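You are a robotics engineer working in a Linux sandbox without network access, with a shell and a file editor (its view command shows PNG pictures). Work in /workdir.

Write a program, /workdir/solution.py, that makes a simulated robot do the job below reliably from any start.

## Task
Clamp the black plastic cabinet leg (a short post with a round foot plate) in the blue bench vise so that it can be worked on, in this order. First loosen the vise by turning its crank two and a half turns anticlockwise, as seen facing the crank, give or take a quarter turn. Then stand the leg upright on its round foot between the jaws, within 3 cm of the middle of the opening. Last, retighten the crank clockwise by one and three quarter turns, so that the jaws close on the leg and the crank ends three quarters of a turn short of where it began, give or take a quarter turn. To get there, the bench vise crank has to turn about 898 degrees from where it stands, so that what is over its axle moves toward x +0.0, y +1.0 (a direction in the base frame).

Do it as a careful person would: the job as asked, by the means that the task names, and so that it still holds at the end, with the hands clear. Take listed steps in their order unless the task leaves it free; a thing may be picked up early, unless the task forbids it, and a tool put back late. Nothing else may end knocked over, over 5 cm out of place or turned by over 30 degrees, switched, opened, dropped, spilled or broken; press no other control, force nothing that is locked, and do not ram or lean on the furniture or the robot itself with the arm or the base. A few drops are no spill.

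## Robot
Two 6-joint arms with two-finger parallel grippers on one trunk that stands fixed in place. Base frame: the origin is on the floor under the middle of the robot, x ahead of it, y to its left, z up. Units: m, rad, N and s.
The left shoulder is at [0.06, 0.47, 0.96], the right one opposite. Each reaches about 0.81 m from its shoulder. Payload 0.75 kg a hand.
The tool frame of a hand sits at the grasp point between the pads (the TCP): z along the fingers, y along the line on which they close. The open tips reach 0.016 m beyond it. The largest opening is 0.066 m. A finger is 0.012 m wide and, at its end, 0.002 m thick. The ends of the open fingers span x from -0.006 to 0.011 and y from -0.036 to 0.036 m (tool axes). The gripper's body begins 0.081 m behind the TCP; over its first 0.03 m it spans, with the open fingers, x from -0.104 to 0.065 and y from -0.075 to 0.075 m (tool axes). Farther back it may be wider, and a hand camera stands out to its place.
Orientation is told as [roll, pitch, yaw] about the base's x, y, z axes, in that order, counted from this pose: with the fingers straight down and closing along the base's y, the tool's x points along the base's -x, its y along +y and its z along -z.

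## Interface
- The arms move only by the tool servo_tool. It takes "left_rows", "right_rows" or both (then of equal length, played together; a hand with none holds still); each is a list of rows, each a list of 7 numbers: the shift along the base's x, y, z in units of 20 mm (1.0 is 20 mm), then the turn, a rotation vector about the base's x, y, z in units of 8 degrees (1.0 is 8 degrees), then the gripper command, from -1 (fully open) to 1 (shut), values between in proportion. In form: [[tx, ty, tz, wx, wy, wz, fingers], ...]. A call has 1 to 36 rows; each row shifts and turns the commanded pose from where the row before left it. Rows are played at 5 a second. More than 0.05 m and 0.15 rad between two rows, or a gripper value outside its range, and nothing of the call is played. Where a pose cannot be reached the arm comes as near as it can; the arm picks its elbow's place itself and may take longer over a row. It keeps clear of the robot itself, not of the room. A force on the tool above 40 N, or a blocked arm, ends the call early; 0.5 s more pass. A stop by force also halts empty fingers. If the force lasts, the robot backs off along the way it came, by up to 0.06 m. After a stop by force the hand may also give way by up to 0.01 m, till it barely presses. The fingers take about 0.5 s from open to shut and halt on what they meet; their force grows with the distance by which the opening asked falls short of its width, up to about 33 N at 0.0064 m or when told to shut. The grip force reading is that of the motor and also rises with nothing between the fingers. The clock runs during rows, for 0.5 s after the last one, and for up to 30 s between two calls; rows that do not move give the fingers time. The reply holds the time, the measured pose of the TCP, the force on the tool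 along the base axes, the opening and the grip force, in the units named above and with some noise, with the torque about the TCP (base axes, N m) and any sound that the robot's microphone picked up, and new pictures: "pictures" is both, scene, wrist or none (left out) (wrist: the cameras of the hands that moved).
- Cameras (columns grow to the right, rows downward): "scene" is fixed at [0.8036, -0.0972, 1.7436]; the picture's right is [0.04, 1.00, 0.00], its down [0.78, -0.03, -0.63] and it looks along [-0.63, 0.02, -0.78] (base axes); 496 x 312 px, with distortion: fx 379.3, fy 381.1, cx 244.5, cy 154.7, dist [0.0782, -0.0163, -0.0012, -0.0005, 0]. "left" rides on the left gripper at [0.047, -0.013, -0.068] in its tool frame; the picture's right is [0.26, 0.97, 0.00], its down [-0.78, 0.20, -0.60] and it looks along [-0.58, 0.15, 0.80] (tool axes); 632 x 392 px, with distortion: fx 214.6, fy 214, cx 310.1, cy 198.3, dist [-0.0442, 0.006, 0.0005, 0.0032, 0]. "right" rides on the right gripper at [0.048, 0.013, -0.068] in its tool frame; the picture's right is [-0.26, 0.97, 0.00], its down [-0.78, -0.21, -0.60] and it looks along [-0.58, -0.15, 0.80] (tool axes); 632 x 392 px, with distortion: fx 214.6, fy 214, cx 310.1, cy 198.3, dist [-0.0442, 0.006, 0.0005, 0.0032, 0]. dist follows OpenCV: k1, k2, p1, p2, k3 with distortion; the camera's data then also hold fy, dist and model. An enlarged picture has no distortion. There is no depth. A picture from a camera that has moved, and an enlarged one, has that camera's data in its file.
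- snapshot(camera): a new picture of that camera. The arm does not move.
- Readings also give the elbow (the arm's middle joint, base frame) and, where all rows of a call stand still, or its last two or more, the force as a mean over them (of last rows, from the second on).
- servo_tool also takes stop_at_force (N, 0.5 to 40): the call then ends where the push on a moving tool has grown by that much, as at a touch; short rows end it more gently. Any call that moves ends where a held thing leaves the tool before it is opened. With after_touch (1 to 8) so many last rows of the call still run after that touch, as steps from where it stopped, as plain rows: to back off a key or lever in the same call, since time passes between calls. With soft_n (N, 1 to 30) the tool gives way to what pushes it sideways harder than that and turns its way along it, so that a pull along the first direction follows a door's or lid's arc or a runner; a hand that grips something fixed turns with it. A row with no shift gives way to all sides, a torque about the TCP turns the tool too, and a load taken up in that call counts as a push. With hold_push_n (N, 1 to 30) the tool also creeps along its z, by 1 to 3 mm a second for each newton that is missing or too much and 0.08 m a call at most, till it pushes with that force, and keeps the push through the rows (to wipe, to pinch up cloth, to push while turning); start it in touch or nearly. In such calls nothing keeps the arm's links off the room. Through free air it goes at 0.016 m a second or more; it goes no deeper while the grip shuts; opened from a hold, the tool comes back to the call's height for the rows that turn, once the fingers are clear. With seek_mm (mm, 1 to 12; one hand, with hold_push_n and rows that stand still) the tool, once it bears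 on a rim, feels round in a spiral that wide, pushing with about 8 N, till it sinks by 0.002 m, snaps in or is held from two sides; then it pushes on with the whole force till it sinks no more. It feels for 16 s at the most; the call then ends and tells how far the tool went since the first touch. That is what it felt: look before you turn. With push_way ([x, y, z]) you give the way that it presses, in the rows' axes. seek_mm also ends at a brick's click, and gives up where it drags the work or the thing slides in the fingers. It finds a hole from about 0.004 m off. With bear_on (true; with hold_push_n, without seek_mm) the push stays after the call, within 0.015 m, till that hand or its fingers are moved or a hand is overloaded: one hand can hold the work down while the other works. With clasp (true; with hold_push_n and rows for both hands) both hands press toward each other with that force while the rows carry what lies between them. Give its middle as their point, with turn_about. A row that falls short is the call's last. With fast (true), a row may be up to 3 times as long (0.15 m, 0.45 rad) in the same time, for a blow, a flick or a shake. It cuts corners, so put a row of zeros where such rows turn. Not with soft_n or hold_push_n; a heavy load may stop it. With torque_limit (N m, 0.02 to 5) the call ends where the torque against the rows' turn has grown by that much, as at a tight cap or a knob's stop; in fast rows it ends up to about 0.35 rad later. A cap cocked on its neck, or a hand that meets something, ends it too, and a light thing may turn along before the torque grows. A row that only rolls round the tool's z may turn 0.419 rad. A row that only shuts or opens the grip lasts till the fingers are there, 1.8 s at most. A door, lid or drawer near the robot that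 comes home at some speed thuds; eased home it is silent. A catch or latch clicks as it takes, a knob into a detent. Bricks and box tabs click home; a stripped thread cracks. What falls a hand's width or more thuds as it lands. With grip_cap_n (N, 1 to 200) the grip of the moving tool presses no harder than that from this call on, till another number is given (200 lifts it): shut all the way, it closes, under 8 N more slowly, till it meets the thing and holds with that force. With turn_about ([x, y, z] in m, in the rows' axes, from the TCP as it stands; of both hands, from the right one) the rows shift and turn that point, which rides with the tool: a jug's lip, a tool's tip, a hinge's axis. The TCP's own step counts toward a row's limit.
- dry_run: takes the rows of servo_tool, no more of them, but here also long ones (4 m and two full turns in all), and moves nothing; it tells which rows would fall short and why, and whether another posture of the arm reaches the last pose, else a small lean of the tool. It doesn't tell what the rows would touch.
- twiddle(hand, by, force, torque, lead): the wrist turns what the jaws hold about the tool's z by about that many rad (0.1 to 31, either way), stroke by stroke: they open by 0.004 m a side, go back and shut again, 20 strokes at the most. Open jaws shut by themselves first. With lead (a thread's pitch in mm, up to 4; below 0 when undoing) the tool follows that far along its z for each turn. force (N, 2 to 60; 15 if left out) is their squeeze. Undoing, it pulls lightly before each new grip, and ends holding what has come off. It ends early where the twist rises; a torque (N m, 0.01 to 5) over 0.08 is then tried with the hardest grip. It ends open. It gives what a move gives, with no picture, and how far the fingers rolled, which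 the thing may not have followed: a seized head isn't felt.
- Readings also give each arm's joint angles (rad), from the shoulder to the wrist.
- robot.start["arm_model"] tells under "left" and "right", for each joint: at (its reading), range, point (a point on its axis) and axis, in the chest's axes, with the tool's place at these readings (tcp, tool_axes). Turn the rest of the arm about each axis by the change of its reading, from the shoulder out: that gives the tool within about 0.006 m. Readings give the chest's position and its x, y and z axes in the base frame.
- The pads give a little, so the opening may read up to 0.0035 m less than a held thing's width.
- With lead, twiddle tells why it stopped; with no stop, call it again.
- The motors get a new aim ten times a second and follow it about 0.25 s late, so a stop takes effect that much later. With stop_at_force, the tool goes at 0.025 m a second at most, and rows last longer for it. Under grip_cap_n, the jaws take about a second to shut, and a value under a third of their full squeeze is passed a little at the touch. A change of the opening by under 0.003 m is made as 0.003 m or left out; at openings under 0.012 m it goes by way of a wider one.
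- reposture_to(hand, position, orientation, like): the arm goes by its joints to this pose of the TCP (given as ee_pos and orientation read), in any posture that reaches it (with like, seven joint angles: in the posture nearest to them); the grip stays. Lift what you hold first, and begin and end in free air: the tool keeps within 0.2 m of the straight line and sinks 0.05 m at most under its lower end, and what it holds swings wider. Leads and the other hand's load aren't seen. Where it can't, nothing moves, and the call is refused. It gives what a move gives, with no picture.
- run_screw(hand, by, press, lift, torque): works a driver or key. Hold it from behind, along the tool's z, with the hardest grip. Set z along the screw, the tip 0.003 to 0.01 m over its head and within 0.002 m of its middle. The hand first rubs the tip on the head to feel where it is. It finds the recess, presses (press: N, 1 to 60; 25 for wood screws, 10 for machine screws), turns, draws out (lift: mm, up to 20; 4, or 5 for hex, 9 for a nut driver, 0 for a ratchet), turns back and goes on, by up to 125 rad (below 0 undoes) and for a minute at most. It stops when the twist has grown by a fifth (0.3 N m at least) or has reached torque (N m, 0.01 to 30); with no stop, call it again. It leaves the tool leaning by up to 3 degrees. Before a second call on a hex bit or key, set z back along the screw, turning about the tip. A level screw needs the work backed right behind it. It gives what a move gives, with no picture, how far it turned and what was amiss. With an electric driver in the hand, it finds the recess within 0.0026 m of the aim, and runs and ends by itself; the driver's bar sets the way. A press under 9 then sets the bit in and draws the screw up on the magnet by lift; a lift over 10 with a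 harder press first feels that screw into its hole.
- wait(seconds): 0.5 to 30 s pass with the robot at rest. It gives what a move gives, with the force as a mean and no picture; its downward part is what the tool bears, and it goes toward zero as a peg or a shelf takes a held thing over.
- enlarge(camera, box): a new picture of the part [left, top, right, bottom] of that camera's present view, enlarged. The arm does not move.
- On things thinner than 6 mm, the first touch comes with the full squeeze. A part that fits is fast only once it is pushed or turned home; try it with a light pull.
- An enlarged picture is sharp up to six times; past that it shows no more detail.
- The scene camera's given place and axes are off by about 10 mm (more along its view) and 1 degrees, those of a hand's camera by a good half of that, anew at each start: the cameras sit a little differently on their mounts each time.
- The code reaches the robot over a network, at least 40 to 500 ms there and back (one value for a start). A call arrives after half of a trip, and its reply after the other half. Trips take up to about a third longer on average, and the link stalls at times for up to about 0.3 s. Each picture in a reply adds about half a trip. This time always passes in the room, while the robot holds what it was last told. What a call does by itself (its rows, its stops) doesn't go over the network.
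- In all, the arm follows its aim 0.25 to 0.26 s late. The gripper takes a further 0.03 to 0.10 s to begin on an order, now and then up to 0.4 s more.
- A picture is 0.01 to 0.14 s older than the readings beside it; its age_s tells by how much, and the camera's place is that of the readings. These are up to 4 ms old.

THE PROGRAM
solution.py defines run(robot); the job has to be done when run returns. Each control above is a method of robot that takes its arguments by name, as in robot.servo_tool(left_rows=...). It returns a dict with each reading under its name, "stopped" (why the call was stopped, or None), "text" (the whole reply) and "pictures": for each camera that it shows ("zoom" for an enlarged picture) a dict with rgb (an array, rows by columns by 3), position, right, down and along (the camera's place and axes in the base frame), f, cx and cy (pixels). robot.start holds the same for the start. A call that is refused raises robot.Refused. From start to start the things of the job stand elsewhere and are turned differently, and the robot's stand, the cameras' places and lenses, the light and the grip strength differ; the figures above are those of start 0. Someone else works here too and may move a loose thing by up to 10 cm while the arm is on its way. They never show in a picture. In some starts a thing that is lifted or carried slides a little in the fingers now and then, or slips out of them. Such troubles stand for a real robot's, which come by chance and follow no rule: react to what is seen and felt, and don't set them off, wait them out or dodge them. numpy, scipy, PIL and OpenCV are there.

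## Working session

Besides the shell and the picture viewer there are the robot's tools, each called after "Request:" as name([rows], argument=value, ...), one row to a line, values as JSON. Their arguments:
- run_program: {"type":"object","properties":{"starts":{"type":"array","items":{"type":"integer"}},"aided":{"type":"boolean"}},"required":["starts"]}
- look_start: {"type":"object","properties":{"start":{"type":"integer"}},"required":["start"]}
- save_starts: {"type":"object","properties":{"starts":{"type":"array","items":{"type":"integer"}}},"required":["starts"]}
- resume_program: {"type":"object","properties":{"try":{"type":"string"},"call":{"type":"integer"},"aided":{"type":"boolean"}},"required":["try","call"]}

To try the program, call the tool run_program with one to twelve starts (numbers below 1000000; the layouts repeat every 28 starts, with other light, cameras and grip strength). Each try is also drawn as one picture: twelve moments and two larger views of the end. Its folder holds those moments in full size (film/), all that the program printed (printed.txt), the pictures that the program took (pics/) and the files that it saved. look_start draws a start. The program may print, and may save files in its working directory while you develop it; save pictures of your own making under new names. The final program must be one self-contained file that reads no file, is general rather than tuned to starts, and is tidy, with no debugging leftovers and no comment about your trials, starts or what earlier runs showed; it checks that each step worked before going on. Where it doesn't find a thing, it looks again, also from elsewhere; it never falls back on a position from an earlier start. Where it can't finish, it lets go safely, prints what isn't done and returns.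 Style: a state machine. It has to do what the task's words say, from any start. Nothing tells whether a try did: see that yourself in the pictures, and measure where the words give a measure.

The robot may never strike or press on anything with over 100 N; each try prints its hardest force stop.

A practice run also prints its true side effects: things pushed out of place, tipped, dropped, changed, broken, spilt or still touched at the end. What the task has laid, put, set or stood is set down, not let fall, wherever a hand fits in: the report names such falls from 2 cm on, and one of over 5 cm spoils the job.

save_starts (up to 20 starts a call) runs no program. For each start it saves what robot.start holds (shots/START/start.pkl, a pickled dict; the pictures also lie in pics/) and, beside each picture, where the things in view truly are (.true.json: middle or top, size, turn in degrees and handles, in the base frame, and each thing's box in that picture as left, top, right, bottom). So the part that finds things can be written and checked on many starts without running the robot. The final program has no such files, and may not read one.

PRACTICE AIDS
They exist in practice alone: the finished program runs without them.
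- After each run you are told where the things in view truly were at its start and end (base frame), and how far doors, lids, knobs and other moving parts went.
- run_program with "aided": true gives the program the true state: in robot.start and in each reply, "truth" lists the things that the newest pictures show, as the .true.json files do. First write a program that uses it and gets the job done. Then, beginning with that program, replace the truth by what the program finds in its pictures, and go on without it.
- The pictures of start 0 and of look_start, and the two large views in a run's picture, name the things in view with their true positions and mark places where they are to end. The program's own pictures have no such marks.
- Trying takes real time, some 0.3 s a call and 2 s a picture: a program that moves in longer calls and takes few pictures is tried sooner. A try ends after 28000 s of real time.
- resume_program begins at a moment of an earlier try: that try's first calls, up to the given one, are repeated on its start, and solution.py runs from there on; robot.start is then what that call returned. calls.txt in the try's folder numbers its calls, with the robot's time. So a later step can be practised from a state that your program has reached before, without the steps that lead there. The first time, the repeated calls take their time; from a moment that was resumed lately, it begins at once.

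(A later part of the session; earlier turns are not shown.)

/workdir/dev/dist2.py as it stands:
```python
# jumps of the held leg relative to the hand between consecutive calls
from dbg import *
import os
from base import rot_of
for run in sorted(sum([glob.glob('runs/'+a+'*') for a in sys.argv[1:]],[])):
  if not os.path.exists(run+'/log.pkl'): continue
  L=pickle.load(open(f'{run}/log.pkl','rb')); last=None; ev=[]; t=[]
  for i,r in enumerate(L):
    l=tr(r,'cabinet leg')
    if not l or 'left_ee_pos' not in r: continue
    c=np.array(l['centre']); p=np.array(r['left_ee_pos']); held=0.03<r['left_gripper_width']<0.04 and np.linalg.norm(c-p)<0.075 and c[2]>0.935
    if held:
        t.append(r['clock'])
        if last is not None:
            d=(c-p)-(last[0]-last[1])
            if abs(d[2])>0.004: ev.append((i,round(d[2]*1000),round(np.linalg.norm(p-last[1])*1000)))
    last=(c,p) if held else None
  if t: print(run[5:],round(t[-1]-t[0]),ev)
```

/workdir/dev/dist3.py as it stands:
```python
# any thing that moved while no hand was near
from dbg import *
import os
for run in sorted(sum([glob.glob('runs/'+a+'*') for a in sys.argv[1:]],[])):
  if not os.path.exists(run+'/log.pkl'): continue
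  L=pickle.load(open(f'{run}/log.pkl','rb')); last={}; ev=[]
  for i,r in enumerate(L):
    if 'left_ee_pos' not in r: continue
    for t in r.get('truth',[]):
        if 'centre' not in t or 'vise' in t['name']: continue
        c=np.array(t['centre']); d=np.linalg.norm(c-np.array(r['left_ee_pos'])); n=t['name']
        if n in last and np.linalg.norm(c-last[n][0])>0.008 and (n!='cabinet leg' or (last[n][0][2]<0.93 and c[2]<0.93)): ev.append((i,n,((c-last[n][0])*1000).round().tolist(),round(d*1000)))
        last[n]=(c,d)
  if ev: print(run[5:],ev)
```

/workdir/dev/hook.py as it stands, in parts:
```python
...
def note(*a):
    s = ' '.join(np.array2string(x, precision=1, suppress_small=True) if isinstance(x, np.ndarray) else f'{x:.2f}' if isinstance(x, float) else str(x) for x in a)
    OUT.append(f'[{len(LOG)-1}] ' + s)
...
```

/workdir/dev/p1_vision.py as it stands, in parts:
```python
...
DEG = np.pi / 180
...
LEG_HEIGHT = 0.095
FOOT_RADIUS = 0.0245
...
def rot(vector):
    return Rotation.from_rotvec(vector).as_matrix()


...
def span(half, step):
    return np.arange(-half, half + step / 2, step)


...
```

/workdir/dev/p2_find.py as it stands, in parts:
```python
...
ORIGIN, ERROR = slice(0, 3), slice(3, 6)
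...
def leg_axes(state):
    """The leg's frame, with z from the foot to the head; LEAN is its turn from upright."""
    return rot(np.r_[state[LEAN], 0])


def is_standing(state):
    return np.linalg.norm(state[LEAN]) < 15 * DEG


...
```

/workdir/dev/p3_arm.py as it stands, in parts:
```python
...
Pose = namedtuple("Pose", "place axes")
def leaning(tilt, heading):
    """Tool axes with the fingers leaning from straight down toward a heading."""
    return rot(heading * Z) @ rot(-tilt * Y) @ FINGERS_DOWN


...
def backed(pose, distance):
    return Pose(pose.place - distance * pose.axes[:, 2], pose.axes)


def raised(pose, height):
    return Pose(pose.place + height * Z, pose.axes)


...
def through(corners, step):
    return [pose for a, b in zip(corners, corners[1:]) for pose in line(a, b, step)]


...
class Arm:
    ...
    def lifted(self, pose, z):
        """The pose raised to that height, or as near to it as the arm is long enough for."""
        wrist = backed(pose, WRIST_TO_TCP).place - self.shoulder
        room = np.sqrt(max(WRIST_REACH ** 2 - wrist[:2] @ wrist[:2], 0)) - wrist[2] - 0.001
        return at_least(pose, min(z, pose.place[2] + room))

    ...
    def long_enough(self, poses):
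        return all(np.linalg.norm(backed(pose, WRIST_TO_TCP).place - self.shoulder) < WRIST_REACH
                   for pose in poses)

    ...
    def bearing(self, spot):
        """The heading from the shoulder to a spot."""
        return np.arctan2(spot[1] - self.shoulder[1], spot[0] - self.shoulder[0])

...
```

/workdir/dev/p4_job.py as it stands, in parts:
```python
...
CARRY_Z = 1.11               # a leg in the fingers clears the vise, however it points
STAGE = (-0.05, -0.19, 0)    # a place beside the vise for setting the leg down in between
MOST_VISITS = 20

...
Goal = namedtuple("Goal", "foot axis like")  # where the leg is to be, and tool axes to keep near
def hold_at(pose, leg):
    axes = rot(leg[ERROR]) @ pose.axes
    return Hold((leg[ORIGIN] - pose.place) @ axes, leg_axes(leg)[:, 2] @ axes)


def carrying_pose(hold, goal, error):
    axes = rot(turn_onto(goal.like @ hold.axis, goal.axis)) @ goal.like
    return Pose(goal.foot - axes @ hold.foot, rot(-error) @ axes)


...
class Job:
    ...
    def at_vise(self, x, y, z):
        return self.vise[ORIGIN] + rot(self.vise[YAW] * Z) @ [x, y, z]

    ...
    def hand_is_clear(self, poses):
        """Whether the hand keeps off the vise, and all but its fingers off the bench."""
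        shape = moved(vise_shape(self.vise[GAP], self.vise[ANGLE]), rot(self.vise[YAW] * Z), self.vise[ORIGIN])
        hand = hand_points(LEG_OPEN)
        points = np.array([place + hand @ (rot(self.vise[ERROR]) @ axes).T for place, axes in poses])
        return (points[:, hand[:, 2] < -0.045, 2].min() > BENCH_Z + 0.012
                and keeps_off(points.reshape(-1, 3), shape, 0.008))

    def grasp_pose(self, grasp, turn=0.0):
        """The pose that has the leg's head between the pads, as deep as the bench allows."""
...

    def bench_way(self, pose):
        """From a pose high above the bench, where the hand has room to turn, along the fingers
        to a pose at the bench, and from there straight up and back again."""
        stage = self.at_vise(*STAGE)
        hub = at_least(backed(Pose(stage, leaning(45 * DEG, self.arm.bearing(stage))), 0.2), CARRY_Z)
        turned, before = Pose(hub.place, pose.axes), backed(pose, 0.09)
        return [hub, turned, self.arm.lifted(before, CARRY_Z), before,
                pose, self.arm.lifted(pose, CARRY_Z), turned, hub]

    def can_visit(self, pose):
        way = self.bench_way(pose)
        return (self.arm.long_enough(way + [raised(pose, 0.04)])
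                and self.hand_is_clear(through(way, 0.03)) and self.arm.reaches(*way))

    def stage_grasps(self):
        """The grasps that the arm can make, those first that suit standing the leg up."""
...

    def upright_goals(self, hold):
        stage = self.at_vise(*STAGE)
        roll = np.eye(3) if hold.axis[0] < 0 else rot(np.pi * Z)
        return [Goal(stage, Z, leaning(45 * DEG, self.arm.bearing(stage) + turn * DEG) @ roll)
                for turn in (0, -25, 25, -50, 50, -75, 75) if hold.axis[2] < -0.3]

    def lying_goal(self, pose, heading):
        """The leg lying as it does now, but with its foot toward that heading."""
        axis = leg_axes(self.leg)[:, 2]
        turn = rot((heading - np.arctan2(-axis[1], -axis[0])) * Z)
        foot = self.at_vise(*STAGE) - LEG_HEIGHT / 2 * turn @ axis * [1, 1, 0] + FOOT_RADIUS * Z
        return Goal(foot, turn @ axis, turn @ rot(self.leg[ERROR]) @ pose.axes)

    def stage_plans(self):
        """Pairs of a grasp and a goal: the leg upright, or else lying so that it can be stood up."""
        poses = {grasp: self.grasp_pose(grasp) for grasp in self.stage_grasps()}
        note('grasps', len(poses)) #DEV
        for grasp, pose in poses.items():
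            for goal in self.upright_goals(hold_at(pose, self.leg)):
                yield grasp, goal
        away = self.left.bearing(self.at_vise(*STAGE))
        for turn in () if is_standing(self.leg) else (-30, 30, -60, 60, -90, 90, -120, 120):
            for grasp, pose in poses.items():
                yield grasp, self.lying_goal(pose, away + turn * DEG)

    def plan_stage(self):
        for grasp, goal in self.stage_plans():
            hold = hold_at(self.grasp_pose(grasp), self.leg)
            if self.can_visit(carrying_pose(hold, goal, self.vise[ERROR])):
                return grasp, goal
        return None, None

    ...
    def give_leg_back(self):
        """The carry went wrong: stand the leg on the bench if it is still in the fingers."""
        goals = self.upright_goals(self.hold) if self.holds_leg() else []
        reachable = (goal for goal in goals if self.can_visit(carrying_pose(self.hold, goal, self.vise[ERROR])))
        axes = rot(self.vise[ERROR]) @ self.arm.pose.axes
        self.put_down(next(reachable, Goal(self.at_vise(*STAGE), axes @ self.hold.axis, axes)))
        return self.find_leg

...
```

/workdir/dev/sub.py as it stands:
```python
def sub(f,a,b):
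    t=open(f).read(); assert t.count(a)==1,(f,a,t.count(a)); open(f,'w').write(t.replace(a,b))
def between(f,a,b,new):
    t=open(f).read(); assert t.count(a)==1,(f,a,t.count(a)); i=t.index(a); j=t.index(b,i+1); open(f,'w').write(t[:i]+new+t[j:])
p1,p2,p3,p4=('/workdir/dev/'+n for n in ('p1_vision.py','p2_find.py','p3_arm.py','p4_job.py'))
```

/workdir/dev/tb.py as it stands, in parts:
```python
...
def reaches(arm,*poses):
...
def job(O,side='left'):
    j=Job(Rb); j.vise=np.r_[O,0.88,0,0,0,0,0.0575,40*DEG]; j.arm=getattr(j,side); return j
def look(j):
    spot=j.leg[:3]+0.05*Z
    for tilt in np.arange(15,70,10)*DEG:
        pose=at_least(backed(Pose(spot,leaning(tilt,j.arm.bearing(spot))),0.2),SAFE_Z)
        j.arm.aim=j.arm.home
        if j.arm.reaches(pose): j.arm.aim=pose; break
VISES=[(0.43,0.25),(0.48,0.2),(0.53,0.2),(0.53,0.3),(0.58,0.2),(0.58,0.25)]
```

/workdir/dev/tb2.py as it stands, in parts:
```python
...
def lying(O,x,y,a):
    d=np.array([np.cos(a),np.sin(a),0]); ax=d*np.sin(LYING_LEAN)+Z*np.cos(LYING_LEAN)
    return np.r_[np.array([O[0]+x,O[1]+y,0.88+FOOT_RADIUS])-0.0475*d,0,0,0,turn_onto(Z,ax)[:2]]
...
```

Request:
run_program(starts=[1008,1027,1032,1035,1020,1017,1025,1034], aided=true)

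```text
start 1008: the program ran to its end; ended at 551 s after 356 calls; force stops 0; side effects: none; picture: runs/025_start1008/film.png
truly, at the start (base frame, m): bench vise crank middle [0.263, 0.172, 0.899], turned to 3378.0 degrees (shut 0.0, open 4200.0); cabinet leg middle [0.425, 0.066, 0.927], turned 96.0 degrees; bench vise throat top [0.43, 0.2, 0.94], turned -90.0 degrees; staple gun lever middle [0.442, -0.375, 1.006], turned to -0.0 degrees (shut 0.0, open 19.0); staple gun middle [0.44, -0.39, 0.932], turned -98.0 degrees; bench vise jaw middle [0.406, 0.2, 0.953], slid to 0.0563 (shut 0.0, open 0.07); hinge borer feed lever middle [0.598, 0.555, 1.224], turned to -0.0 degrees (shut 0.0, open 60.0); stud finder switch middle [0.663, -0.415, 0.916], slid to 0.0 (shut 0.0, open 0.014)
truly, at the end (base frame, m): bench vise crank middle [0.259, 0.241, 0.92], turned to 3136.3 degrees (shut 0.0, open 4200.0); cabinet leg middle [0.456, 0.201, 0.988], turned 23.0 degrees; bench vise throat top [0.43, 0.2, 0.94], turned -90.0 degrees; staple gun lever middle [0.442, -0.375, 1.006], turned to -0.0 degrees (shut 0.0, open 19.0); staple gun middle [0.44, -0.39, 0.932], turned -98.0 degrees; bench vise jaw middle [0.402, 0.2, 0.953], slid to 0.0523 (shut 0.0, open 0.07); stud finder switch middle [0.663, -0.415, 0.916], slid to 0.0 (shut 0.0, open 0.014)
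truly, parts that move: bench vise crank turns from 0 (shut) to 4200 (open) degrees: 3378 at the start, 2478.8 to 3378.9 on the way, 3136.3 at the end; staple gun lever turns from 0 (shut) to 19 (open) degrees: -0 at the start, -0 to -0 on the way, -0 at the end; bench vise jaw slides from 0 (shut) to 70 (open) mm: 56.3 at the start, 41.3 to 56.3 on the way, 52.3 at the end; hinge borer feed lever turns from 0 (shut) to 60 (open) degrees: -0 at the start, -0 to -0 on the way, -0 at the end; stud finder switch slides from 0 (shut) to 14 (open) mm: 0 at the start, 0 to 0 on the way, 0 at the end; hinge borer switch slides from 0 (shut) to 14 (open) mm: -0 at the start, -0 to -0 on the way, -0 at the end; laser measure switch slides from 0 (shut) to 14 (open) mm: 0 at the start, 0 to 0 on the way, 0 at the end; laser measure measure key slides from 0 (shut) to 3 (open) mm: -0 at the start, -0 to -0 on the way, -0 at the end
Done: the leg is clamped upright in the vise.

start 1027: the program ran to its end; ended at 635 s after 364 calls; force stops 0; side effects: none; picture: runs/025_start1027/film.png
truly, at the start (base frame, m): bench vise crank middle [0.313, 0.172, 0.899], turned to 3378.0 degrees (shut 0.0, open 4200.0); cabinet leg middle [0.485, 0.067, 0.927], turned 76.0 degrees; bench vise throat top [0.48, 0.2, 0.94], turned -90.0 degrees; staple gun lever middle [0.492, -0.375, 1.006], turned to -0.0 degrees (shut 0.0, open 19.0); staple gun middle [0.49, -0.39, 0.932], turned -98.0 degrees; hinge borer feed lever middle [0.648, 0.555, 1.224], turned to -0.0 degrees (shut 0.0, open 60.0); bench vise jaw middle [0.456, 0.2, 0.953], slid to 0.0563 (shut 0.0, open 0.07); hinge borer switch middle [0.664, 0.65, 1.143], slid to -0.0 (shut 0.0, open 0.014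); hinge borer quill middle [0.73, 0.63, 1.105], slid to -0.0 (shut 0.0, open 0.06); hinge borer bit middle [0.73, 0.63, 1.012], turned to 0.0 degrees (shut 0.0, open 360.0)
truly, at the end (base frame, m): bench vise crank middle [0.309, 0.241, 0.921], turned to 3137.5 degrees (shut 0.0, open 4200.0); cabinet leg middle [0.506, 0.203, 0.988], turned 23.0 degrees; bench vise throat top [0.48, 0.2, 0.94], turned -90.0 degrees; staple gun lever middle [0.492, -0.375, 1.006], turned to -0.0 degrees (shut 0.0, open 19.0); staple gun middle [0.49, -0.39, 0.932], turned -98.0 degrees; bench vise jaw middle [0.452, 0.2, 0.953], slid to 0.0523 (shut 0.0, open 0.07)
truly, parts that move: bench vise crank turns from 0 (shut) to 4200 (open) degrees: 3378 at the start, 2477.7 to 3378.2 on the way, 3137.5 at the end; staple gun lever turns from 0 (shut) to 19 (open) degrees: -0 at the start, -0 to -0 on the way, -0 at the end; hinge borer feed lever turns from 0 (shut) to 60 (open) degrees: -0 at the start, -0 to -0 on the way, -0 at the end; bench vise jaw slides from 0 (shut) to 70 (open) mm: 56.3 at the start, 41.3 to 56.3 on the way, 52.3 at the end; hinge borer switch slides from 0 (shut) to 14 (open) mm: -0 at the start, -0 to -0 on the way, -0 at the end; hinge borer quill slides from 0 (shut) to 60 (open) mm: -0 at the start, -0 to -0 on the way, -0 at the end; hinge borer bit turns from 0 (shut) to 360 (open) degrees: 0 at the start, 0 to 0 on the way, 0 at the end; laser measure switch slides from 0 (shut) to 14 (open) mm: 0 at the start, 0 to 0 on the way, 0 at the end
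Done: the leg is clamped upright in the vise.

start 1032: the program ran to its end; ended at 711 s after 337 calls; force stops 0; side effects: none; picture: runs/025_start1032/film.png
truly, at the start (base frame, m): bench vise crank middle [0.313, 0.222, 0.899], turned to 3378.0 degrees (shut 0.0, open 4200.0); cabinet leg middle [0.484, 0.133, 0.927], turned -19.0 degrees; bench vise throat top [0.48, 0.25, 0.94], turned -90.0 degrees; staple gun lever middle [0.492, -0.325, 1.006], turned to -0.0 degrees (shut 0.0, open 19.0); bench vise jaw middle [0.456, 0.25, 0.953], slid to 0.0563 (shut 0.0, open 0.07); staple gun middle [0.49, -0.34, 0.932], turned -98.0 degrees; hinge borer feed lever middle [0.648, 0.605, 1.224], turned to -0.0 degrees (shut 0.0, open 60.0); hinge borer switch middle [0.664, 0.7, 1.143], slid to -0.0 (shut 0.0, open 0.014)
truly, at the end (base frame, m): bench vise crank middle [0.309, 0.29, 0.92], turned to 3135.8 degrees (shut 0.0, open 4200.0); cabinet leg middle [0.506, 0.252, 0.988], turned -67.0 degrees; bench vise throat top [0.48, 0.25, 0.94], turned -90.0 degrees; staple gun lever middle [0.492, -0.325, 1.006], turned to -0.0 degrees (shut 0.0, open 19.0); bench vise jaw middle [0.452, 0.25, 0.953], slid to 0.0523 (shut 0.0, open 0.07); staple gun middle [0.49, -0.34, 0.932], turned -98.0 degrees
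truly, parts that move: bench vise crank turns from 0 (shut) to 4200 (open) degrees: 3378 at the start, 2479.4 to 3379.4 on the way, 3135.8 at the end; staple gun lever turns from 0 (shut) to 19 (open) degrees: -0 at the start, -0 to -0 on the way, -0 at the end; bench vise jaw slides from 0 (shut) to 70 (open) mm: 56.3 at the start, 41.3 to 56.3 on the way, 52.3 at the end; hinge borer feed lever turns from 0 (shut) to 60 (open) degrees: -0 at the start, -0 to -0 on the way, -0 at the end; hinge borer switch slides from 0 (shut) to 14 (open) mm: -0 at the start, -0 to -0 on the way, -0 at the end; laser measure switch slides from 0 (shut) to 14 (open) mm: 0 at the start, 0 to 0 on the way, 0 at the end; laser measure measure key slides from 0 (shut) to 3 (open) mm: -0 at the start, -0 to -0 on the way, -0 at the end; line laser switch slides from 0 (shut) to 14 (open) mm: -0 at the start, -0 to -0 on the way, -0 at the end
Done: the leg is clamped upright in the vise.

start 1035: the program ran to its end; ended at 612 s after 355 calls; force stops 0; side effects: none; picture: runs/025_start1035/film.png
truly, at the start (base frame, m): bench vise crank middle [0.313, 0.222, 0.899], turned to 3378.0 degrees (shut 0.0, open 4200.0); cabinet leg middle [0.48, 0.139, 0.927], turned -5.0 degrees; bench vise jaw middle [0.456, 0.25, 0.953], slid to 0.0563 (shut 0.0, open 0.07); staple gun lever middle [0.492, -0.325, 1.006], turned to -0.0 degrees (shut 0.0, open 19.0); staple gun middle [0.49, -0.34, 0.932], turned -98.0 degrees; hinge borer quill middle [0.73, 0.68, 1.105], slid to -0.0 (shut 0.0, open 0.06)
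truly, at the end (base frame, m): bench vise crank middle [0.309, 0.29, 0.92], turned to 3135.7 degrees (shut 0.0, open 4200.0); cabinet leg middle [0.506, 0.254, 0.988], turned -23.0 degrees; bench vise throat top [0.48, 0.25, 0.94], turned -90.0 degrees; bench vise jaw middle [0.452, 0.25, 0.953], slid to 0.0523 (shut 0.0, open 0.07); staple gun lever middle [0.492, -0.325, 1.006], turned to -0.0 degrees (shut 0.0, open 19.0); staple gun middle [0.49, -0.34, 0.932], turned -98.0 degrees
truly, parts that move: bench vise crank turns from 0 (shut) to 4200 (open) degrees: 3378 at the start, 2476.7 to 3378.6 on the way, 3135.7 at the end; bench vise jaw slides from 0 (shut) to 70 (open) mm: 56.3 at the start, 41.3 to 56.3 on the way, 52.3 at the end; staple gun lever turns from 0 (shut) to 19 (open) degrees: -0 at the start, -0 to -0 on the way, -0 at the end; hinge borer quill slides from 0 (shut) to 60 (open) mm: -0 at the start, -0 to -0 on the way, -0 at the end; laser measure switch slides from 0 (shut) to 14 (open) mm: 0 at the start, 0 to 0 on the way, 0 at the end; laser measure measure key slides from 0 (shut) to 3 (open) mm: -0 at the start, -0 to -0 on the way, -0 at the end; line laser switch slides from 0 (shut) to 14 (open) mm: -0 at the start, -0 to -0 on the way, -0 at the end; hinge borer feed lever turns from 0 (shut) to 60 (open) degrees: -0 at the start, -0 to -0 on the way, -0 at the end
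Done: the leg is clamped upright in the vise.

start 1020: the program ran to its end; ended at 538 s after 347 calls; force stops 0; side effects: none; picture: runs/025_start1020/film.png
truly, at the start (base frame, m): bench vise crank middle [0.313, 0.222, 0.899], turned to 3378.0 degrees (shut 0.0, open 4200.0); cabinet leg middle [0.483, 0.106, 0.927], turned 7.0 degrees; bench vise throat top [0.48, 0.25, 0.94], turned -90.0 degrees; bench vise jaw middle [0.456, 0.25, 0.953], slid to 0.0563 (shut 0.0, open 0.07); staple gun lever middle [0.492, -0.325, 1.006], turned to -0.0 degrees (shut 0.0, open 19.0); staple gun middle [0.49, -0.34, 0.932], turned -98.0 degrees
truly, at the end (base frame, m): bench vise crank middle [0.309, 0.291, 0.922], turned to 3138.3 degrees (shut 0.0, open 4200.0); cabinet leg middle [0.506, 0.253, 0.988], turned -67.0 degrees; bench vise throat top [0.48, 0.25, 0.94], turned -90.0 degrees; bench vise jaw middle [0.452, 0.25, 0.953], slid to 0.0523 (shut 0.0, open 0.07); staple gun lever middle [0.492, -0.325, 1.006], turned to -0.0 degrees (shut 0.0, open 19.0); staple gun middle [0.49, -0.34, 0.932], turned -98.0 degrees
truly, parts that move: bench vise crank turns from 0 (shut) to 4200 (open) degrees: 3378 at the start, 2477.6 to 3378.3 on the way, 3138.3 at the end; bench vise jaw slides from 0 (shut) to 70 (open) mm: 56.3 at the start, 41.3 to 56.3 on the way, 52.3 at the end; staple gun lever turns from 0 (shut) to 19 (open) degrees: -0 at the start, -0 to -0 on the way, -0 at the end; laser measure switch slides from 0 (shut) to 14 (open) mm: 0 at the start, 0 to 0 on the way, 0 at the end; laser measure measure key slides from 0 (shut) to 3 (open) mm: -0 at the start, -0 to -0 on the way, -0 at the end; line laser switch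 slides from 0 (shut) to 14 (open) mm: -0 at the start, -0 to -0 on the way, -0 at the end; hinge borer feed lever turns from 0 (shut) to 60 (open) degrees: -0 at the start, -0 to -0 on the way, -0 at the end
Done: the leg is clamped upright in the vise.

start 1017: the program ran to its end; ended at 700 s after 350 calls; force stops 0; side effects: none; picture: runs/025_start1017/film.png
truly, at the start (base frame, m): bench vise crank middle [0.313, 0.222, 0.899], turned to 3378.0 degrees (shut 0.0, open 4200.0); cabinet leg middle [0.515, 0.095, 0.927], turned -99.0 degrees; bench vise throat top [0.48, 0.25, 0.94], turned -90.0 degrees; bench vise jaw middle [0.456, 0.25, 0.953], slid to 0.0563 (shut 0.0, open 0.07); staple gun lever middle [0.492, -0.325, 1.006], turned to -0.0 degrees (shut 0.0, open 19.0); staple gun middle [0.49, -0.34, 0.932], turned -98.0 degrees
truly, at the end (base frame, m): bench vise crank middle [0.309, 0.291, 0.92], turned to 3136.8 degrees (shut 0.0, open 4200.0); cabinet leg middle [0.506, 0.252, 0.988], turned -157.0 degrees; bench vise throat top [0.48, 0.25, 0.94], turned -90.0 degrees; bench vise jaw middle [0.452, 0.25, 0.953], slid to 0.0523 (shut 0.0, open 0.07); staple gun lever middle [0.492, -0.325, 1.006], turned to -0.0 degrees (shut 0.0, open 19.0); staple gun middle [0.49, -0.34, 0.932], turned -98.0 degrees
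truly, parts that move: bench vise crank turns from 0 (shut) to 4200 (open) degrees: 3378 at the start, 2480 to 3379.2 on the way, 3136.8 at the end; bench vise jaw slides from 0 (shut) to 70 (open) mm: 56.3 at the start, 41.3 to 56.3 on the way, 52.3 at the end; staple gun lever turns from 0 (shut) to 19 (open) degrees: -0 at the start, -0 to -0 on the way, -0 at the end; laser measure switch slides from 0 (shut) to 14 (open) mm: 0 at the start, 0 to 0 on the way, 0 at the end; laser measure measure key slides from 0 (shut) to 3 (open) mm: -0 at the start, -0 to -0 on the way, -0 at the end; line laser switch slides from 0 (shut) to 14 (open) mm: -0 at the start, -0 to -0 on the way, -0 at the end; hinge borer feed lever turns from 0 (shut) to 60 (open) degrees: -0 at the start, -0 to -0 on the way, -0 at the end
Done: the leg is clamped upright in the vise.

start 1025: the program ran to its end; ended at 715 s after 375 calls; force stops 0; side effects: none; picture: runs/025_start1025/film.png
truly, at the start (base frame, m): bench vise crank middle [0.363, 0.172, 0.899], turned to 3378.0 degrees (shut 0.0, open 4200.0); cabinet leg middle [0.525, -0.064, 0.927], turned 86.0 degrees; bench vise throat top [0.53, 0.2, 0.94], turned -90.0 degrees; bench vise jaw middle [0.506, 0.2, 0.953], slid to 0.0563 (shut 0.0, open 0.07); staple gun lever middle [0.542, -0.375, 1.006], turned to -0.0 degrees (shut 0.0, open 19.0); staple gun middle [0.54, -0.39, 0.932], turned -98.0 degrees
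truly, at the end (base frame, m): bench vise crank middle [0.359, 0.241, 0.921], turned to 3137.1 degrees (shut 0.0, open 4200.0); cabinet leg middle [0.556, 0.203, 0.988], turned 67.0 degrees; bench vise throat top [0.53, 0.2, 0.94], turned -90.0 degrees; bench vise jaw middle [0.502, 0.2, 0.953], slid to 0.0523 (shut 0.0, open 0.07); staple gun lever middle [0.542, -0.375, 1.006], turned to -0.0 degrees (shut 0.0, open 19.0); staple gun middle [0.54, -0.39, 0.932], turned -98.0 degrees
truly, parts that move: bench vise crank turns from 0 (shut) to 4200 (open) degrees: 3378 at the start, 2479.5 to 3379.2 on the way, 3137.1 at the end; bench vise jaw slides from 0 (shut) to 70 (open) mm: 56.3 at the start, 41.3 to 56.3 on the way, 52.3 at the end; staple gun lever turns from 0 (shut) to 19 (open) degrees: -0 at the start, -0 to -0 on the way, -0 at the end; hinge borer quill slides from 0 (shut) to 60 (open) mm: -0 at the start, -0 to -0 on the way, -0 at the end; laser measure switch slides from 0 (shut) to 14 (open) mm: 0 at the start, 0 to 0 on the way, 0 at the end; line laser switch slides from 0 (shut) to 14 (open) mm: -0 at the start, -0 to -0 on the way, -0 at the end; laser measure measure key slides from 0 (shut) to 3 (open) mm: -0 at the start, -0 to -0 on the way, -0 at the end; stud finder switch slides from 0 (shut) to 14 (open) mm: 0 at the start, 0 to 0 on the way, 0 at the end
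Done: the leg is clamped upright in the vise.

start 1034: the program ran to its end; ended at 618 s after 355 calls; force stops 0; side effects: none; picture: runs/025_start1034/film.png
truly, at the start (base frame, m): bench vise crank middle [0.363, 0.172, 0.899], turned to 3378.0 degrees (shut 0.0, open 4200.0); cabinet leg middle [0.548, -0.058, 0.927], turned 14.0 degrees; bench vise throat top [0.53, 0.2, 0.94], turned -90.0 degrees; bench vise jaw middle [0.506, 0.2, 0.953], slid to 0.0563 (shut 0.0, open 0.07); staple gun lever middle [0.542, -0.375, 1.006], turned to -0.0 degrees (shut 0.0, open 19.0); staple gun middle [0.54, -0.39, 0.932], turned -98.0 degrees
truly, at the end (base frame, m): bench vise crank middle [0.359, 0.241, 0.922], turned to 3139.0 degrees (shut 0.0, open 4200.0); cabinet leg middle [0.556, 0.203, 0.988], turned -23.0 degrees; bench vise throat top [0.53, 0.2, 0.94], turned -90.0 degrees; bench vise jaw middle [0.502, 0.2, 0.953], slid to 0.0523 (shut 0.0, open 0.07); staple gun lever middle [0.542, -0.375, 1.006], turned to -0.0 degrees (shut 0.0, open 19.0); staple gun middle [0.54, -0.39, 0.932], turned -98.0 degrees
truly, parts that move: bench vise crank turns from 0 (shut) to 4200 (open) degrees: 3378 at the start, 2477.3 to 3378.7 on the way, 3139 at the end; bench vise jaw slides from 0 (shut) to 70 (open) mm: 56.3 at the start, 41.3 to 56.3 on the way, 52.3 at the end; staple gun lever turns from 0 (shut) to 19 (open) degrees: -0 at the start, -0 to -0 on the way, -0 at the end; hinge borer feed lever turns from 0 (shut) to 60 (open) degrees: -0 at the start, -0 to -0 on the way, -0 at the end; hinge borer switch slides from 0 (shut) to 14 (open) mm: -0 at the start, -0 to -0 on the way, -0 at the end; hinge borer quill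 slides from 0 (shut) to 60 (open) mm: -0 at the start, -0 to -0 on the way, -0 at the end; laser measure switch slides from 0 (shut) to 14 (open) mm: 0 at the start, 0 to 0 on the way, 0 at the end; line laser switch slides from 0 (shut) to 14 (open) mm: -0 at the start, -0 to -0 on the way, -0 at the end
Done: the leg is clamped upright in the vise.
```

```bash
cd /workdir; export OMP_NUM_THREADS=1 OPENBLAS_NUM_THREADS=1; python3 dev/dist2.py 025; python3 dev/dist3.py 025; for r in runs/025*; do echo $r $(grep -h "STATE" $r/out.txt | awk '{print $3}' | tr '\n' ' '); grep -h "\] grasp \|widths\|down\|!!" $r/out.txt | cut -c1-150; done
```

```text
025_start1008 44 [(202, -7, 177)]
025_start1017 54 []
025_start1020 34 []
025_start1025 57 []
025_start1027 48 [(214, -7, 43)]
025_start1032 58 []
025_start1034 45 []
025_start1035 49 []
runs/025_start1008 calibrate find_vise read_crank loosen read_crank find_leg pick_leg place_leg check_leg read_crank tighten read_crank check_leg
[171] grasp 20 5 0.08 True
[193] widths [38.  37.2 35. ] -16.87
[229] down [2.4 2.8 0.5] [-0.  -0.1] true [2.5 2.  0.5] tilt 0 yaw 25.0 w 35.7 F [13. -5.  8.]
runs/025_start1017 calibrate find_vise read_crank loosen read_crank find_leg pick_leg place_leg check_leg read_crank tighten read_crank check_leg
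[169] grasp 20 -32 0.08 True
[187] widths [35.9 37.4 38.2] 2.50
[226] down [0.6 2.5 0.4] [-0.3 -0.2] true [0.5 2.  0.5] tilt 0 yaw 23.0 w 35.9 F [15. -5. 13.]
runs/025_start1020 calibrate find_vise read_crank loosen read_crank find_leg pick_leg place_leg check_leg read_crank tighten read_crank check_leg
[173] grasp 20 -10 0.08 True
[190] widths [35.7 38.3 37.6] -1.88
[222] down [2.1 3.1 0.3] [-0.3 -0.3] true [2.5 3.  0.5] tilt 0 yaw 23.0 w 35.7 F [19. -3. 15.]
runs/025_start1025 calibrate find_vise read_crank loosen read_crank find_leg pick_leg place_leg check_leg read_crank tighten read_crank check_leg
[170] grasp 55 -49 0.08 True
[201] widths [37.2 36.  35.4] -20.11
[243] down [ 1.2  0.9 -0.3] [-0.9  0. ] true [1.5 2.  0.5] tilt 0 yaw 20.0 w 35.9 F [16. -1.  8.]
runs/025_start1027 calibrate find_vise read_crank loosen read_crank find_leg pick_leg place_leg check_leg read_crank tighten read_crank check_leg
[174] grasp 20 -51 0.09 True
[200] widths [38.6 36.  38.3] 15.76
[238] down [1.3 3.2 0.7] [-0.2 -0.1] true [1.5 4.  0.5] tilt 0 yaw 23.0 w 36.0 F [14. -4. 15.]
runs/025_start1032 calibrate find_vise read_crank loosen read_crank find_leg pick_leg place_leg check_leg read_crank tighten read_crank check_leg
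[165] grasp 20 -46 0.09 False
[210] down [2.  2.4 0.1] [-0.4 -0.2] true [2.5 3.  0.5] tilt 0 yaw 25.0 w 36.2 F [15. -3. 15.]
runs/025_start1034 calibrate find_vise read_crank loosen read_crank find_leg pick_leg place_leg check_leg read_crank tighten read_crank check_leg
[164] grasp 55 -48 0.08 True
[187] widths [35.8 37.2 35. ] -10.13
[223] down [1.4 3.8 0.3] [-0.3 -0.4] true [1.5 3.  0.5] tilt 0 yaw 23.0 w 36.0 F [3. 2. 7.]
runs/025_start1035 calibrate find_vise read_crank loosen read_crank find_leg pick_leg place_leg check_leg read_crank tighten read_crank check_leg
[171] grasp 20 -68 0.09 True
[191] widths [36.  38.4 38.1] -0.82
[230] down [0.5 4.7 0.6] [-0.   0.2] true [0.5 4.  0.5] tilt 0 yaw 23.0 w 36.0 F [15. -3. 12.]
```

View /workdir/runs/025_start1035/film.png

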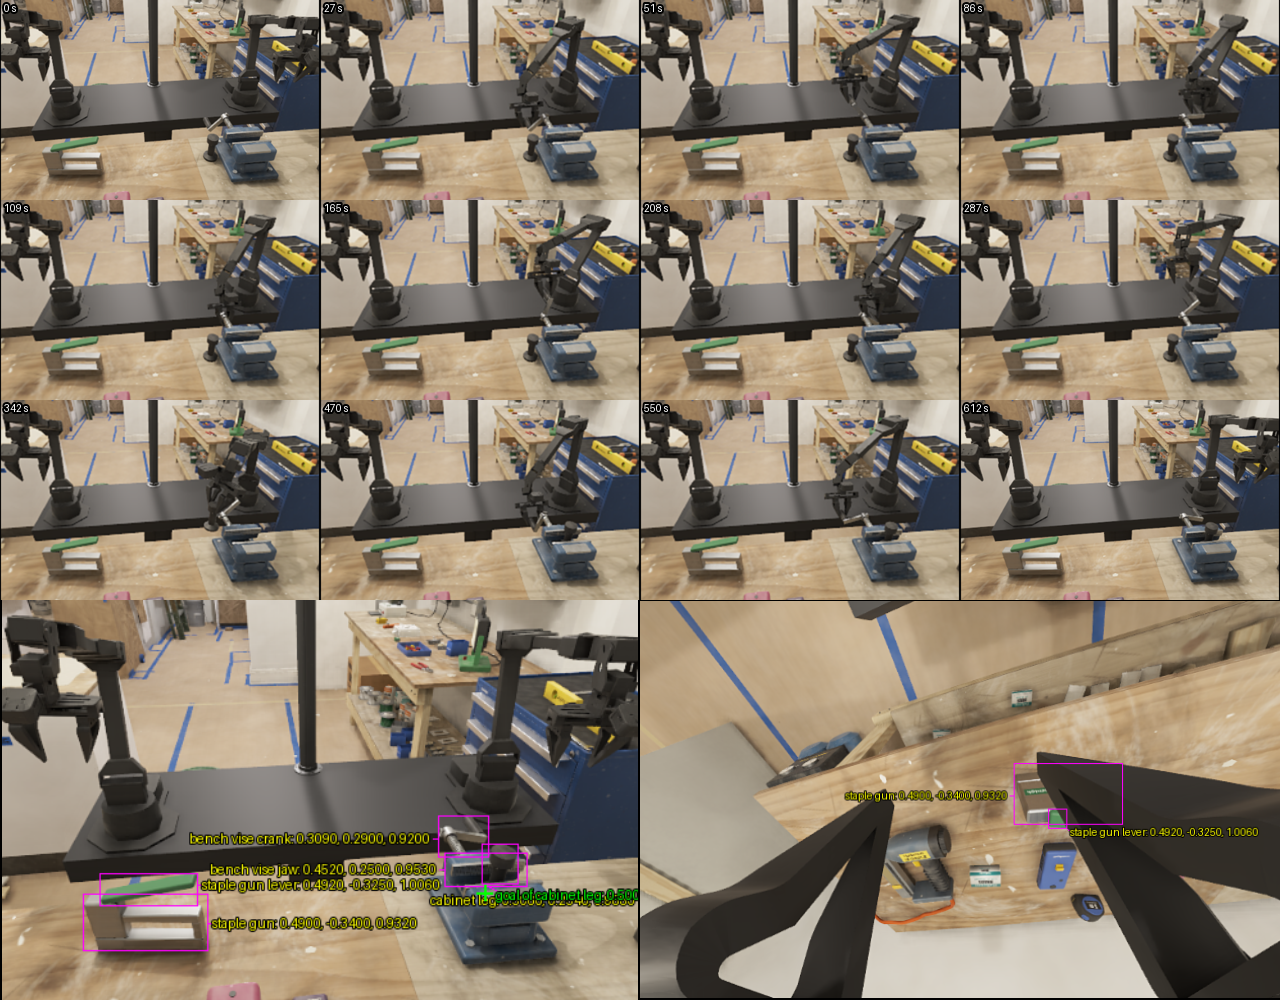

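```bash
cd /workdir; export OMP_NUM_THREADS=1 OPENBLAS_NUM_THREADS=1; cat > dev/tb3.py <<'E'
from tb2 import *
O=VISES[int(sys.argv[1])]; leg=lying(O,*map(float,sys.argv[2:4]),float(sys.argv[4])*DEG)
j=job(O,sys.argv[5] if len(sys.argv)>5 else 'left'); j.leg=leg; look(j)
G=j.stage_grasps(); print([(round(g.tilt/DEG),round(g.heading/DEG),int(g.roll)) for g in G])
def why(pose):
    way=j.bench_way(pose)
    if not j.arm.long_enough(way+[raised(pose,0.04)]): return 'L'+''.join(str(i) for i,p in enumerate(way) if not j.arm.long_enough([p]))
    if not j.hand_is_clear(through(way,0.03)): return 'C'
    return '+' if j.arm.reaches(*way) else 'J'
away=j.left.bearing(j.at_vise(*STAGE))
for g in G[:12]:
    p=j.grasp_pose(g); h=hold_at(p,leg)
    print((round(g.tilt/DEG),round(g.heading/DEG),int(g.roll)),'up',[why(carrying_pose(h,goal,np.zeros(3))) for goal in j.upright_goals(h)],'lie',[why(carrying_pose(h,j.lying_goal(p,away+t*DEG),np.zeros(3))) for t in (0,-30,30,-60,60,-90,90,-120,120)])
E
python3 dev/tb3.py 0 -0.07 -0.16 0; python3 dev/tb3.py 0 -0.07 -0.16 90;  python3 dev/tb3.py 4 -0.05 -0.27 0; python3 dev/tb3.py 4 -0.05 -0.27 330; python3 dev/tb3.py 4 -0.05 -0.27 30 right
```

```text
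[(10, -146, -1), (10, -146, 1), (10, -11, -1), (10, -11, 1), (10, 11, -1), (10, 11, 1), (10, -34, -1), (10, -34, 1), (10, 34, -1), (10, 34, 1), (20, -11, -1), (20, -11, 1), (20, 11, -1), (20, 11, 1), (30, -11, -1), (20, 34, -1), (20, 34, 1), (30, 11, -1), (30, 11, 1), (38, 11, 1), (30, 34, -1)]
(10, -146, -1) up [] lie ['C', 'C', '+', 'C', '+', 'C', 'L23', '+', 'L23']
(10, -146, 1) up [] lie ['C', 'C', '+', 'C', '+', 'C', 'L23', '+', 'L23']
(10, -11, -1) up [] lie ['+', '+', '+', '+', '+', '+', '+', '+', '+']
(10, -11, 1) up [] lie ['C', 'C', '+', 'C', '+', 'C', '+', '+', '+']
(10, 11, -1) up [] lie ['+', '+', '+', '+', '+', '+', '+', '+', '+']
(10, 11, 1) up [] lie ['C', 'C', '+', 'C', '+', 'C', '+', '+', '+']
(10, -34, -1) up [] lie ['+', '+', '+', '+', '+', '+', '+', '+', '+']
(10, -34, 1) up [] lie ['C', 'C', '+', 'C', '+', 'C', 'L23', '+', '+']
(10, 34, -1) up [] lie ['+', '+', '+', '+', '+', '+', '+', '+', '+']
(10, 34, 1) up [] lie ['C', 'C', '+', 'C', '+', 'L23', '+', '+', '+']
(20, -11, -1) up [] lie ['L23', 'L23', 'L23', '+', 'L23', '+', '+', '+', '+']
(20, -11, 1) up [] lie ['L23', 'L23', 'L23', '+', 'L23', '+', '+', '+', '+']
[(20, 35, 1)]
(20, 35, 1) up [] lie ['J', '+', 'L23', 'C', 'L23', 'C', 'L2345', 'C', 'L23']
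[]
[]
[(30, 41, -1), (30, 41, 1), (30, 19, -1), (30, 19, 1), (38, 41, 1), (38, 19, 1)]
(30, 41, -1) up [] lie ['L123456', 'L123456', 'L123456', 'L2345', 'L123456', 'L2345', 'L123456', 'L2345', 'L123456']
(30, 41, 1) up [] lie ['L123456', 'L123456', 'L123456', 'L2345', 'L123456', 'L2345', 'L123456', 'L2345', 'L123456']
(30, 19, -1) up [] lie ['L123456', 'L2345', 'L123456', 'L2345', 'L123456', 'L2345', 'L123456', 'L2345', 'L123456']
(30, 19, 1) up [] lie ['L123456', 'L2345', 'L123456', 'L2345', 'L123456', 'L2345', 'L123456', 'L2345', 'L123456']
(38, 41, 1) up [] lie ['L123456', 'L2345', 'L123456', 'L2345', 'L123456', 'L45', 'L123456', 'L45', 'L123456']
(38, 19, 1) up [] lie ['L123456', 'L2345', 'L123456', 'L45', 'L123456', 'L45', 'L123456', 'L2345', 'L123456']
```

```bash
cd /workdir/dev; export OMP_NUM_THREADS=1 OPENBLAS_NUM_THREADS=1; cp p4_job.py p4_v25.txt; python3 - <<'E'
from sub import *
sub(p4,'''STAGE = (-0.05, -0.19, 0)    # a place beside the vise for setting the leg down in between
''','''STAGES = ((-0.075, -0.19, 0), (-0.075, 0.19, 0))   # places beside the vise for the leg
''')
between(p4,'''    def bench_way(self, pose):''','''    def can_visit''','''    def bench_way(self, pose):
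        """From a pose high above the bench, where the hand has room to turn, along the fingers
        to a pose at the bench, and from there straight up and back again."""
        arm, before = self.arm, backed(pose, 0.06)
        outward = (pose.place - arm.shoulder)[:2]
        place = np.r_[arm.shoulder[:2] + outward * min(0.5 / np.linalg.norm(outward), 1), CARRY_Z]
        hub, turned = Pose(place, leaning(45 * DEG, arm.bearing(place))), Pose(place, pose.axes)
        return [hub, turned, arm.lifted(before, CARRY_Z), before, pose, arm.lifted(pose, CARRY_Z), turned, hub]

''')
between(p4,'''    def upright_goals(self, hold):''','''    def plan_stage''','''    def upright_goals(self, hold):
        roll = np.eye(3) if hold.axis[0] < 0 else rot(np.pi * Z)
        stages = [self.at_vise(*stage) for stage in STAGES if hold.axis[2] < 0]
        return [Goal(stage, Z, leaning(45 * DEG, self.arm.bearing(stage) + turn * DEG) @ roll)
                for stage in stages for turn in sorted(span(75, 25), key=abs)]

    def lying_goal(self, pose, stage, heading):
        """The leg lying as it does now, but with its foot toward that heading."""
        axis = leg_axes(self.leg)[:, 2]
        turn = rot((heading - np.arctan2(-axis[1], -axis[0])) * Z)
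        foot = self.at_vise(*stage) - LEG_HEIGHT / 2 * turn @ axis * [1, 1, 0] + FOOT_RADIUS * Z
        return Goal(foot, turn @ axis, turn @ rot(self.leg[ERROR]) @ pose.axes)

    def stage_plans(self):
        """Pairs of a grasp and a goal: the leg upright, or else lying with its head as nearly
        toward the robot as can be, so that it can be stood up next."""
        poses = {grasp: self.grasp_pose(grasp) for grasp in self.stage_grasps()}
        note('grasps', len(poses)) #DEV
        for grasp, pose in poses.items():
            for goal in self.upright_goals(hold_at(pose, self.leg)):
                yield grasp, goal
        if not is_standing(self.leg):
            headings = sorted(span(180, 30) * DEG, key=abs)
            for stage, heading, grasp in itertools.product(STAGES[::-1], headings, poses):
                yield grasp, self.lying_goal(poses[grasp], stage, heading)

''')
sub(p4,"Goal(self.at_vise(*STAGE), axes","Goal(self.at_vise(*STAGES[0]), axes")
E
cd ..; timeout 570 python3 dev/tb2.py l 04 > /tmp/a & timeout 570 python3 dev/tb2.py l 25 > /tmp/b; wait; cat /tmp/a /tmp/b
```

```text
(0.43, 0.25)
 -0.07 -0.16 lL+   lL+   lL+   lL+   lL+   L+    L+    L+    L+    L+    lL+   lL+  
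  0.00 -0.17 lL+   lL+   -     -     -     L+    L+    L+    L+    L+    lL+   lL+  
 -0.05 -0.27 lL+   L+    L+    L+    L+    L+    L+    L+    L+    lL+   lL+   lL+  
  0.03 -0.25 lL+   L+    lL+   L+    L+    L+    L+    L+    lL+   lL+   lL+   lL+  
 -0.04  0.16 L+    L+    L+    L+    L+    L+    L+    L+    lL+   lL+   lL+   lL+  
48 [2526]
(0.58, 0.2)
 -0.07 -0.16 lL+   -     -     -     lL+   L+    L+    L+    lL+   lL+   -     -    
  0.00 -0.17 -     -     -     -     -     -     L+    R+    R+    -     -     -    
 -0.05 -0.27 rrlL? rrlL? rrlL? r-    L+    L+    R+    R+    R+    R+    R+    rlL+ 
  0.03 -0.25 -     -     -     -     -     -     R+    R+    R+    R+    -     -    
 -0.04  0.16 lL+   lL+   L+    L+    L+    L+    L+    L+    lL+   lL+   lL+   lL+  
26 [1398]
(0.53, 0.2)
 -0.07 -0.16 lL+   rlL+  rlL+  rlL+  lL+   L+    L+    L+    L+    lL+   lL+   lL+  
  0.00 -0.17 -     -     -     -     -     -     L+    L+    R+    R+    -     -    
 -0.05 -0.27 rlL+  rlL+  rL+   L+    L+    L+    L+    R+    R+    R+    R+    R+   
  0.03 -0.25 rlL+  rlL+  -     -     -     L+    R+    R+    R+    R+    R+    rlL+ 
 -0.04  0.16 lL+   L+    L+    L+    L+    L+    L+    L+    lL+   lL+   lL+   lL+  
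38 [1933]
(0.58, 0.25)
 -0.07 -0.16 llL+  llL+  -     -     lL+   L+    L+    L+    L+    lL+   lL+   -    
  0.00 -0.17 -     -     -     -     -     -     L+    L+    -     -     -     -    
 -0.05 -0.27 -     -     -     L+    L+    L+    L+    R+    R+    R+    R+    -    
  0.03 -0.25 -     -     -     -     L+    L+    -     R+    R+    -     -     -    
 -0.04  0.16 lL+   L+    L+    L+    L+    L+    L+    L+    lL+   lL+   lL+   lL+  
24 [1235]
```

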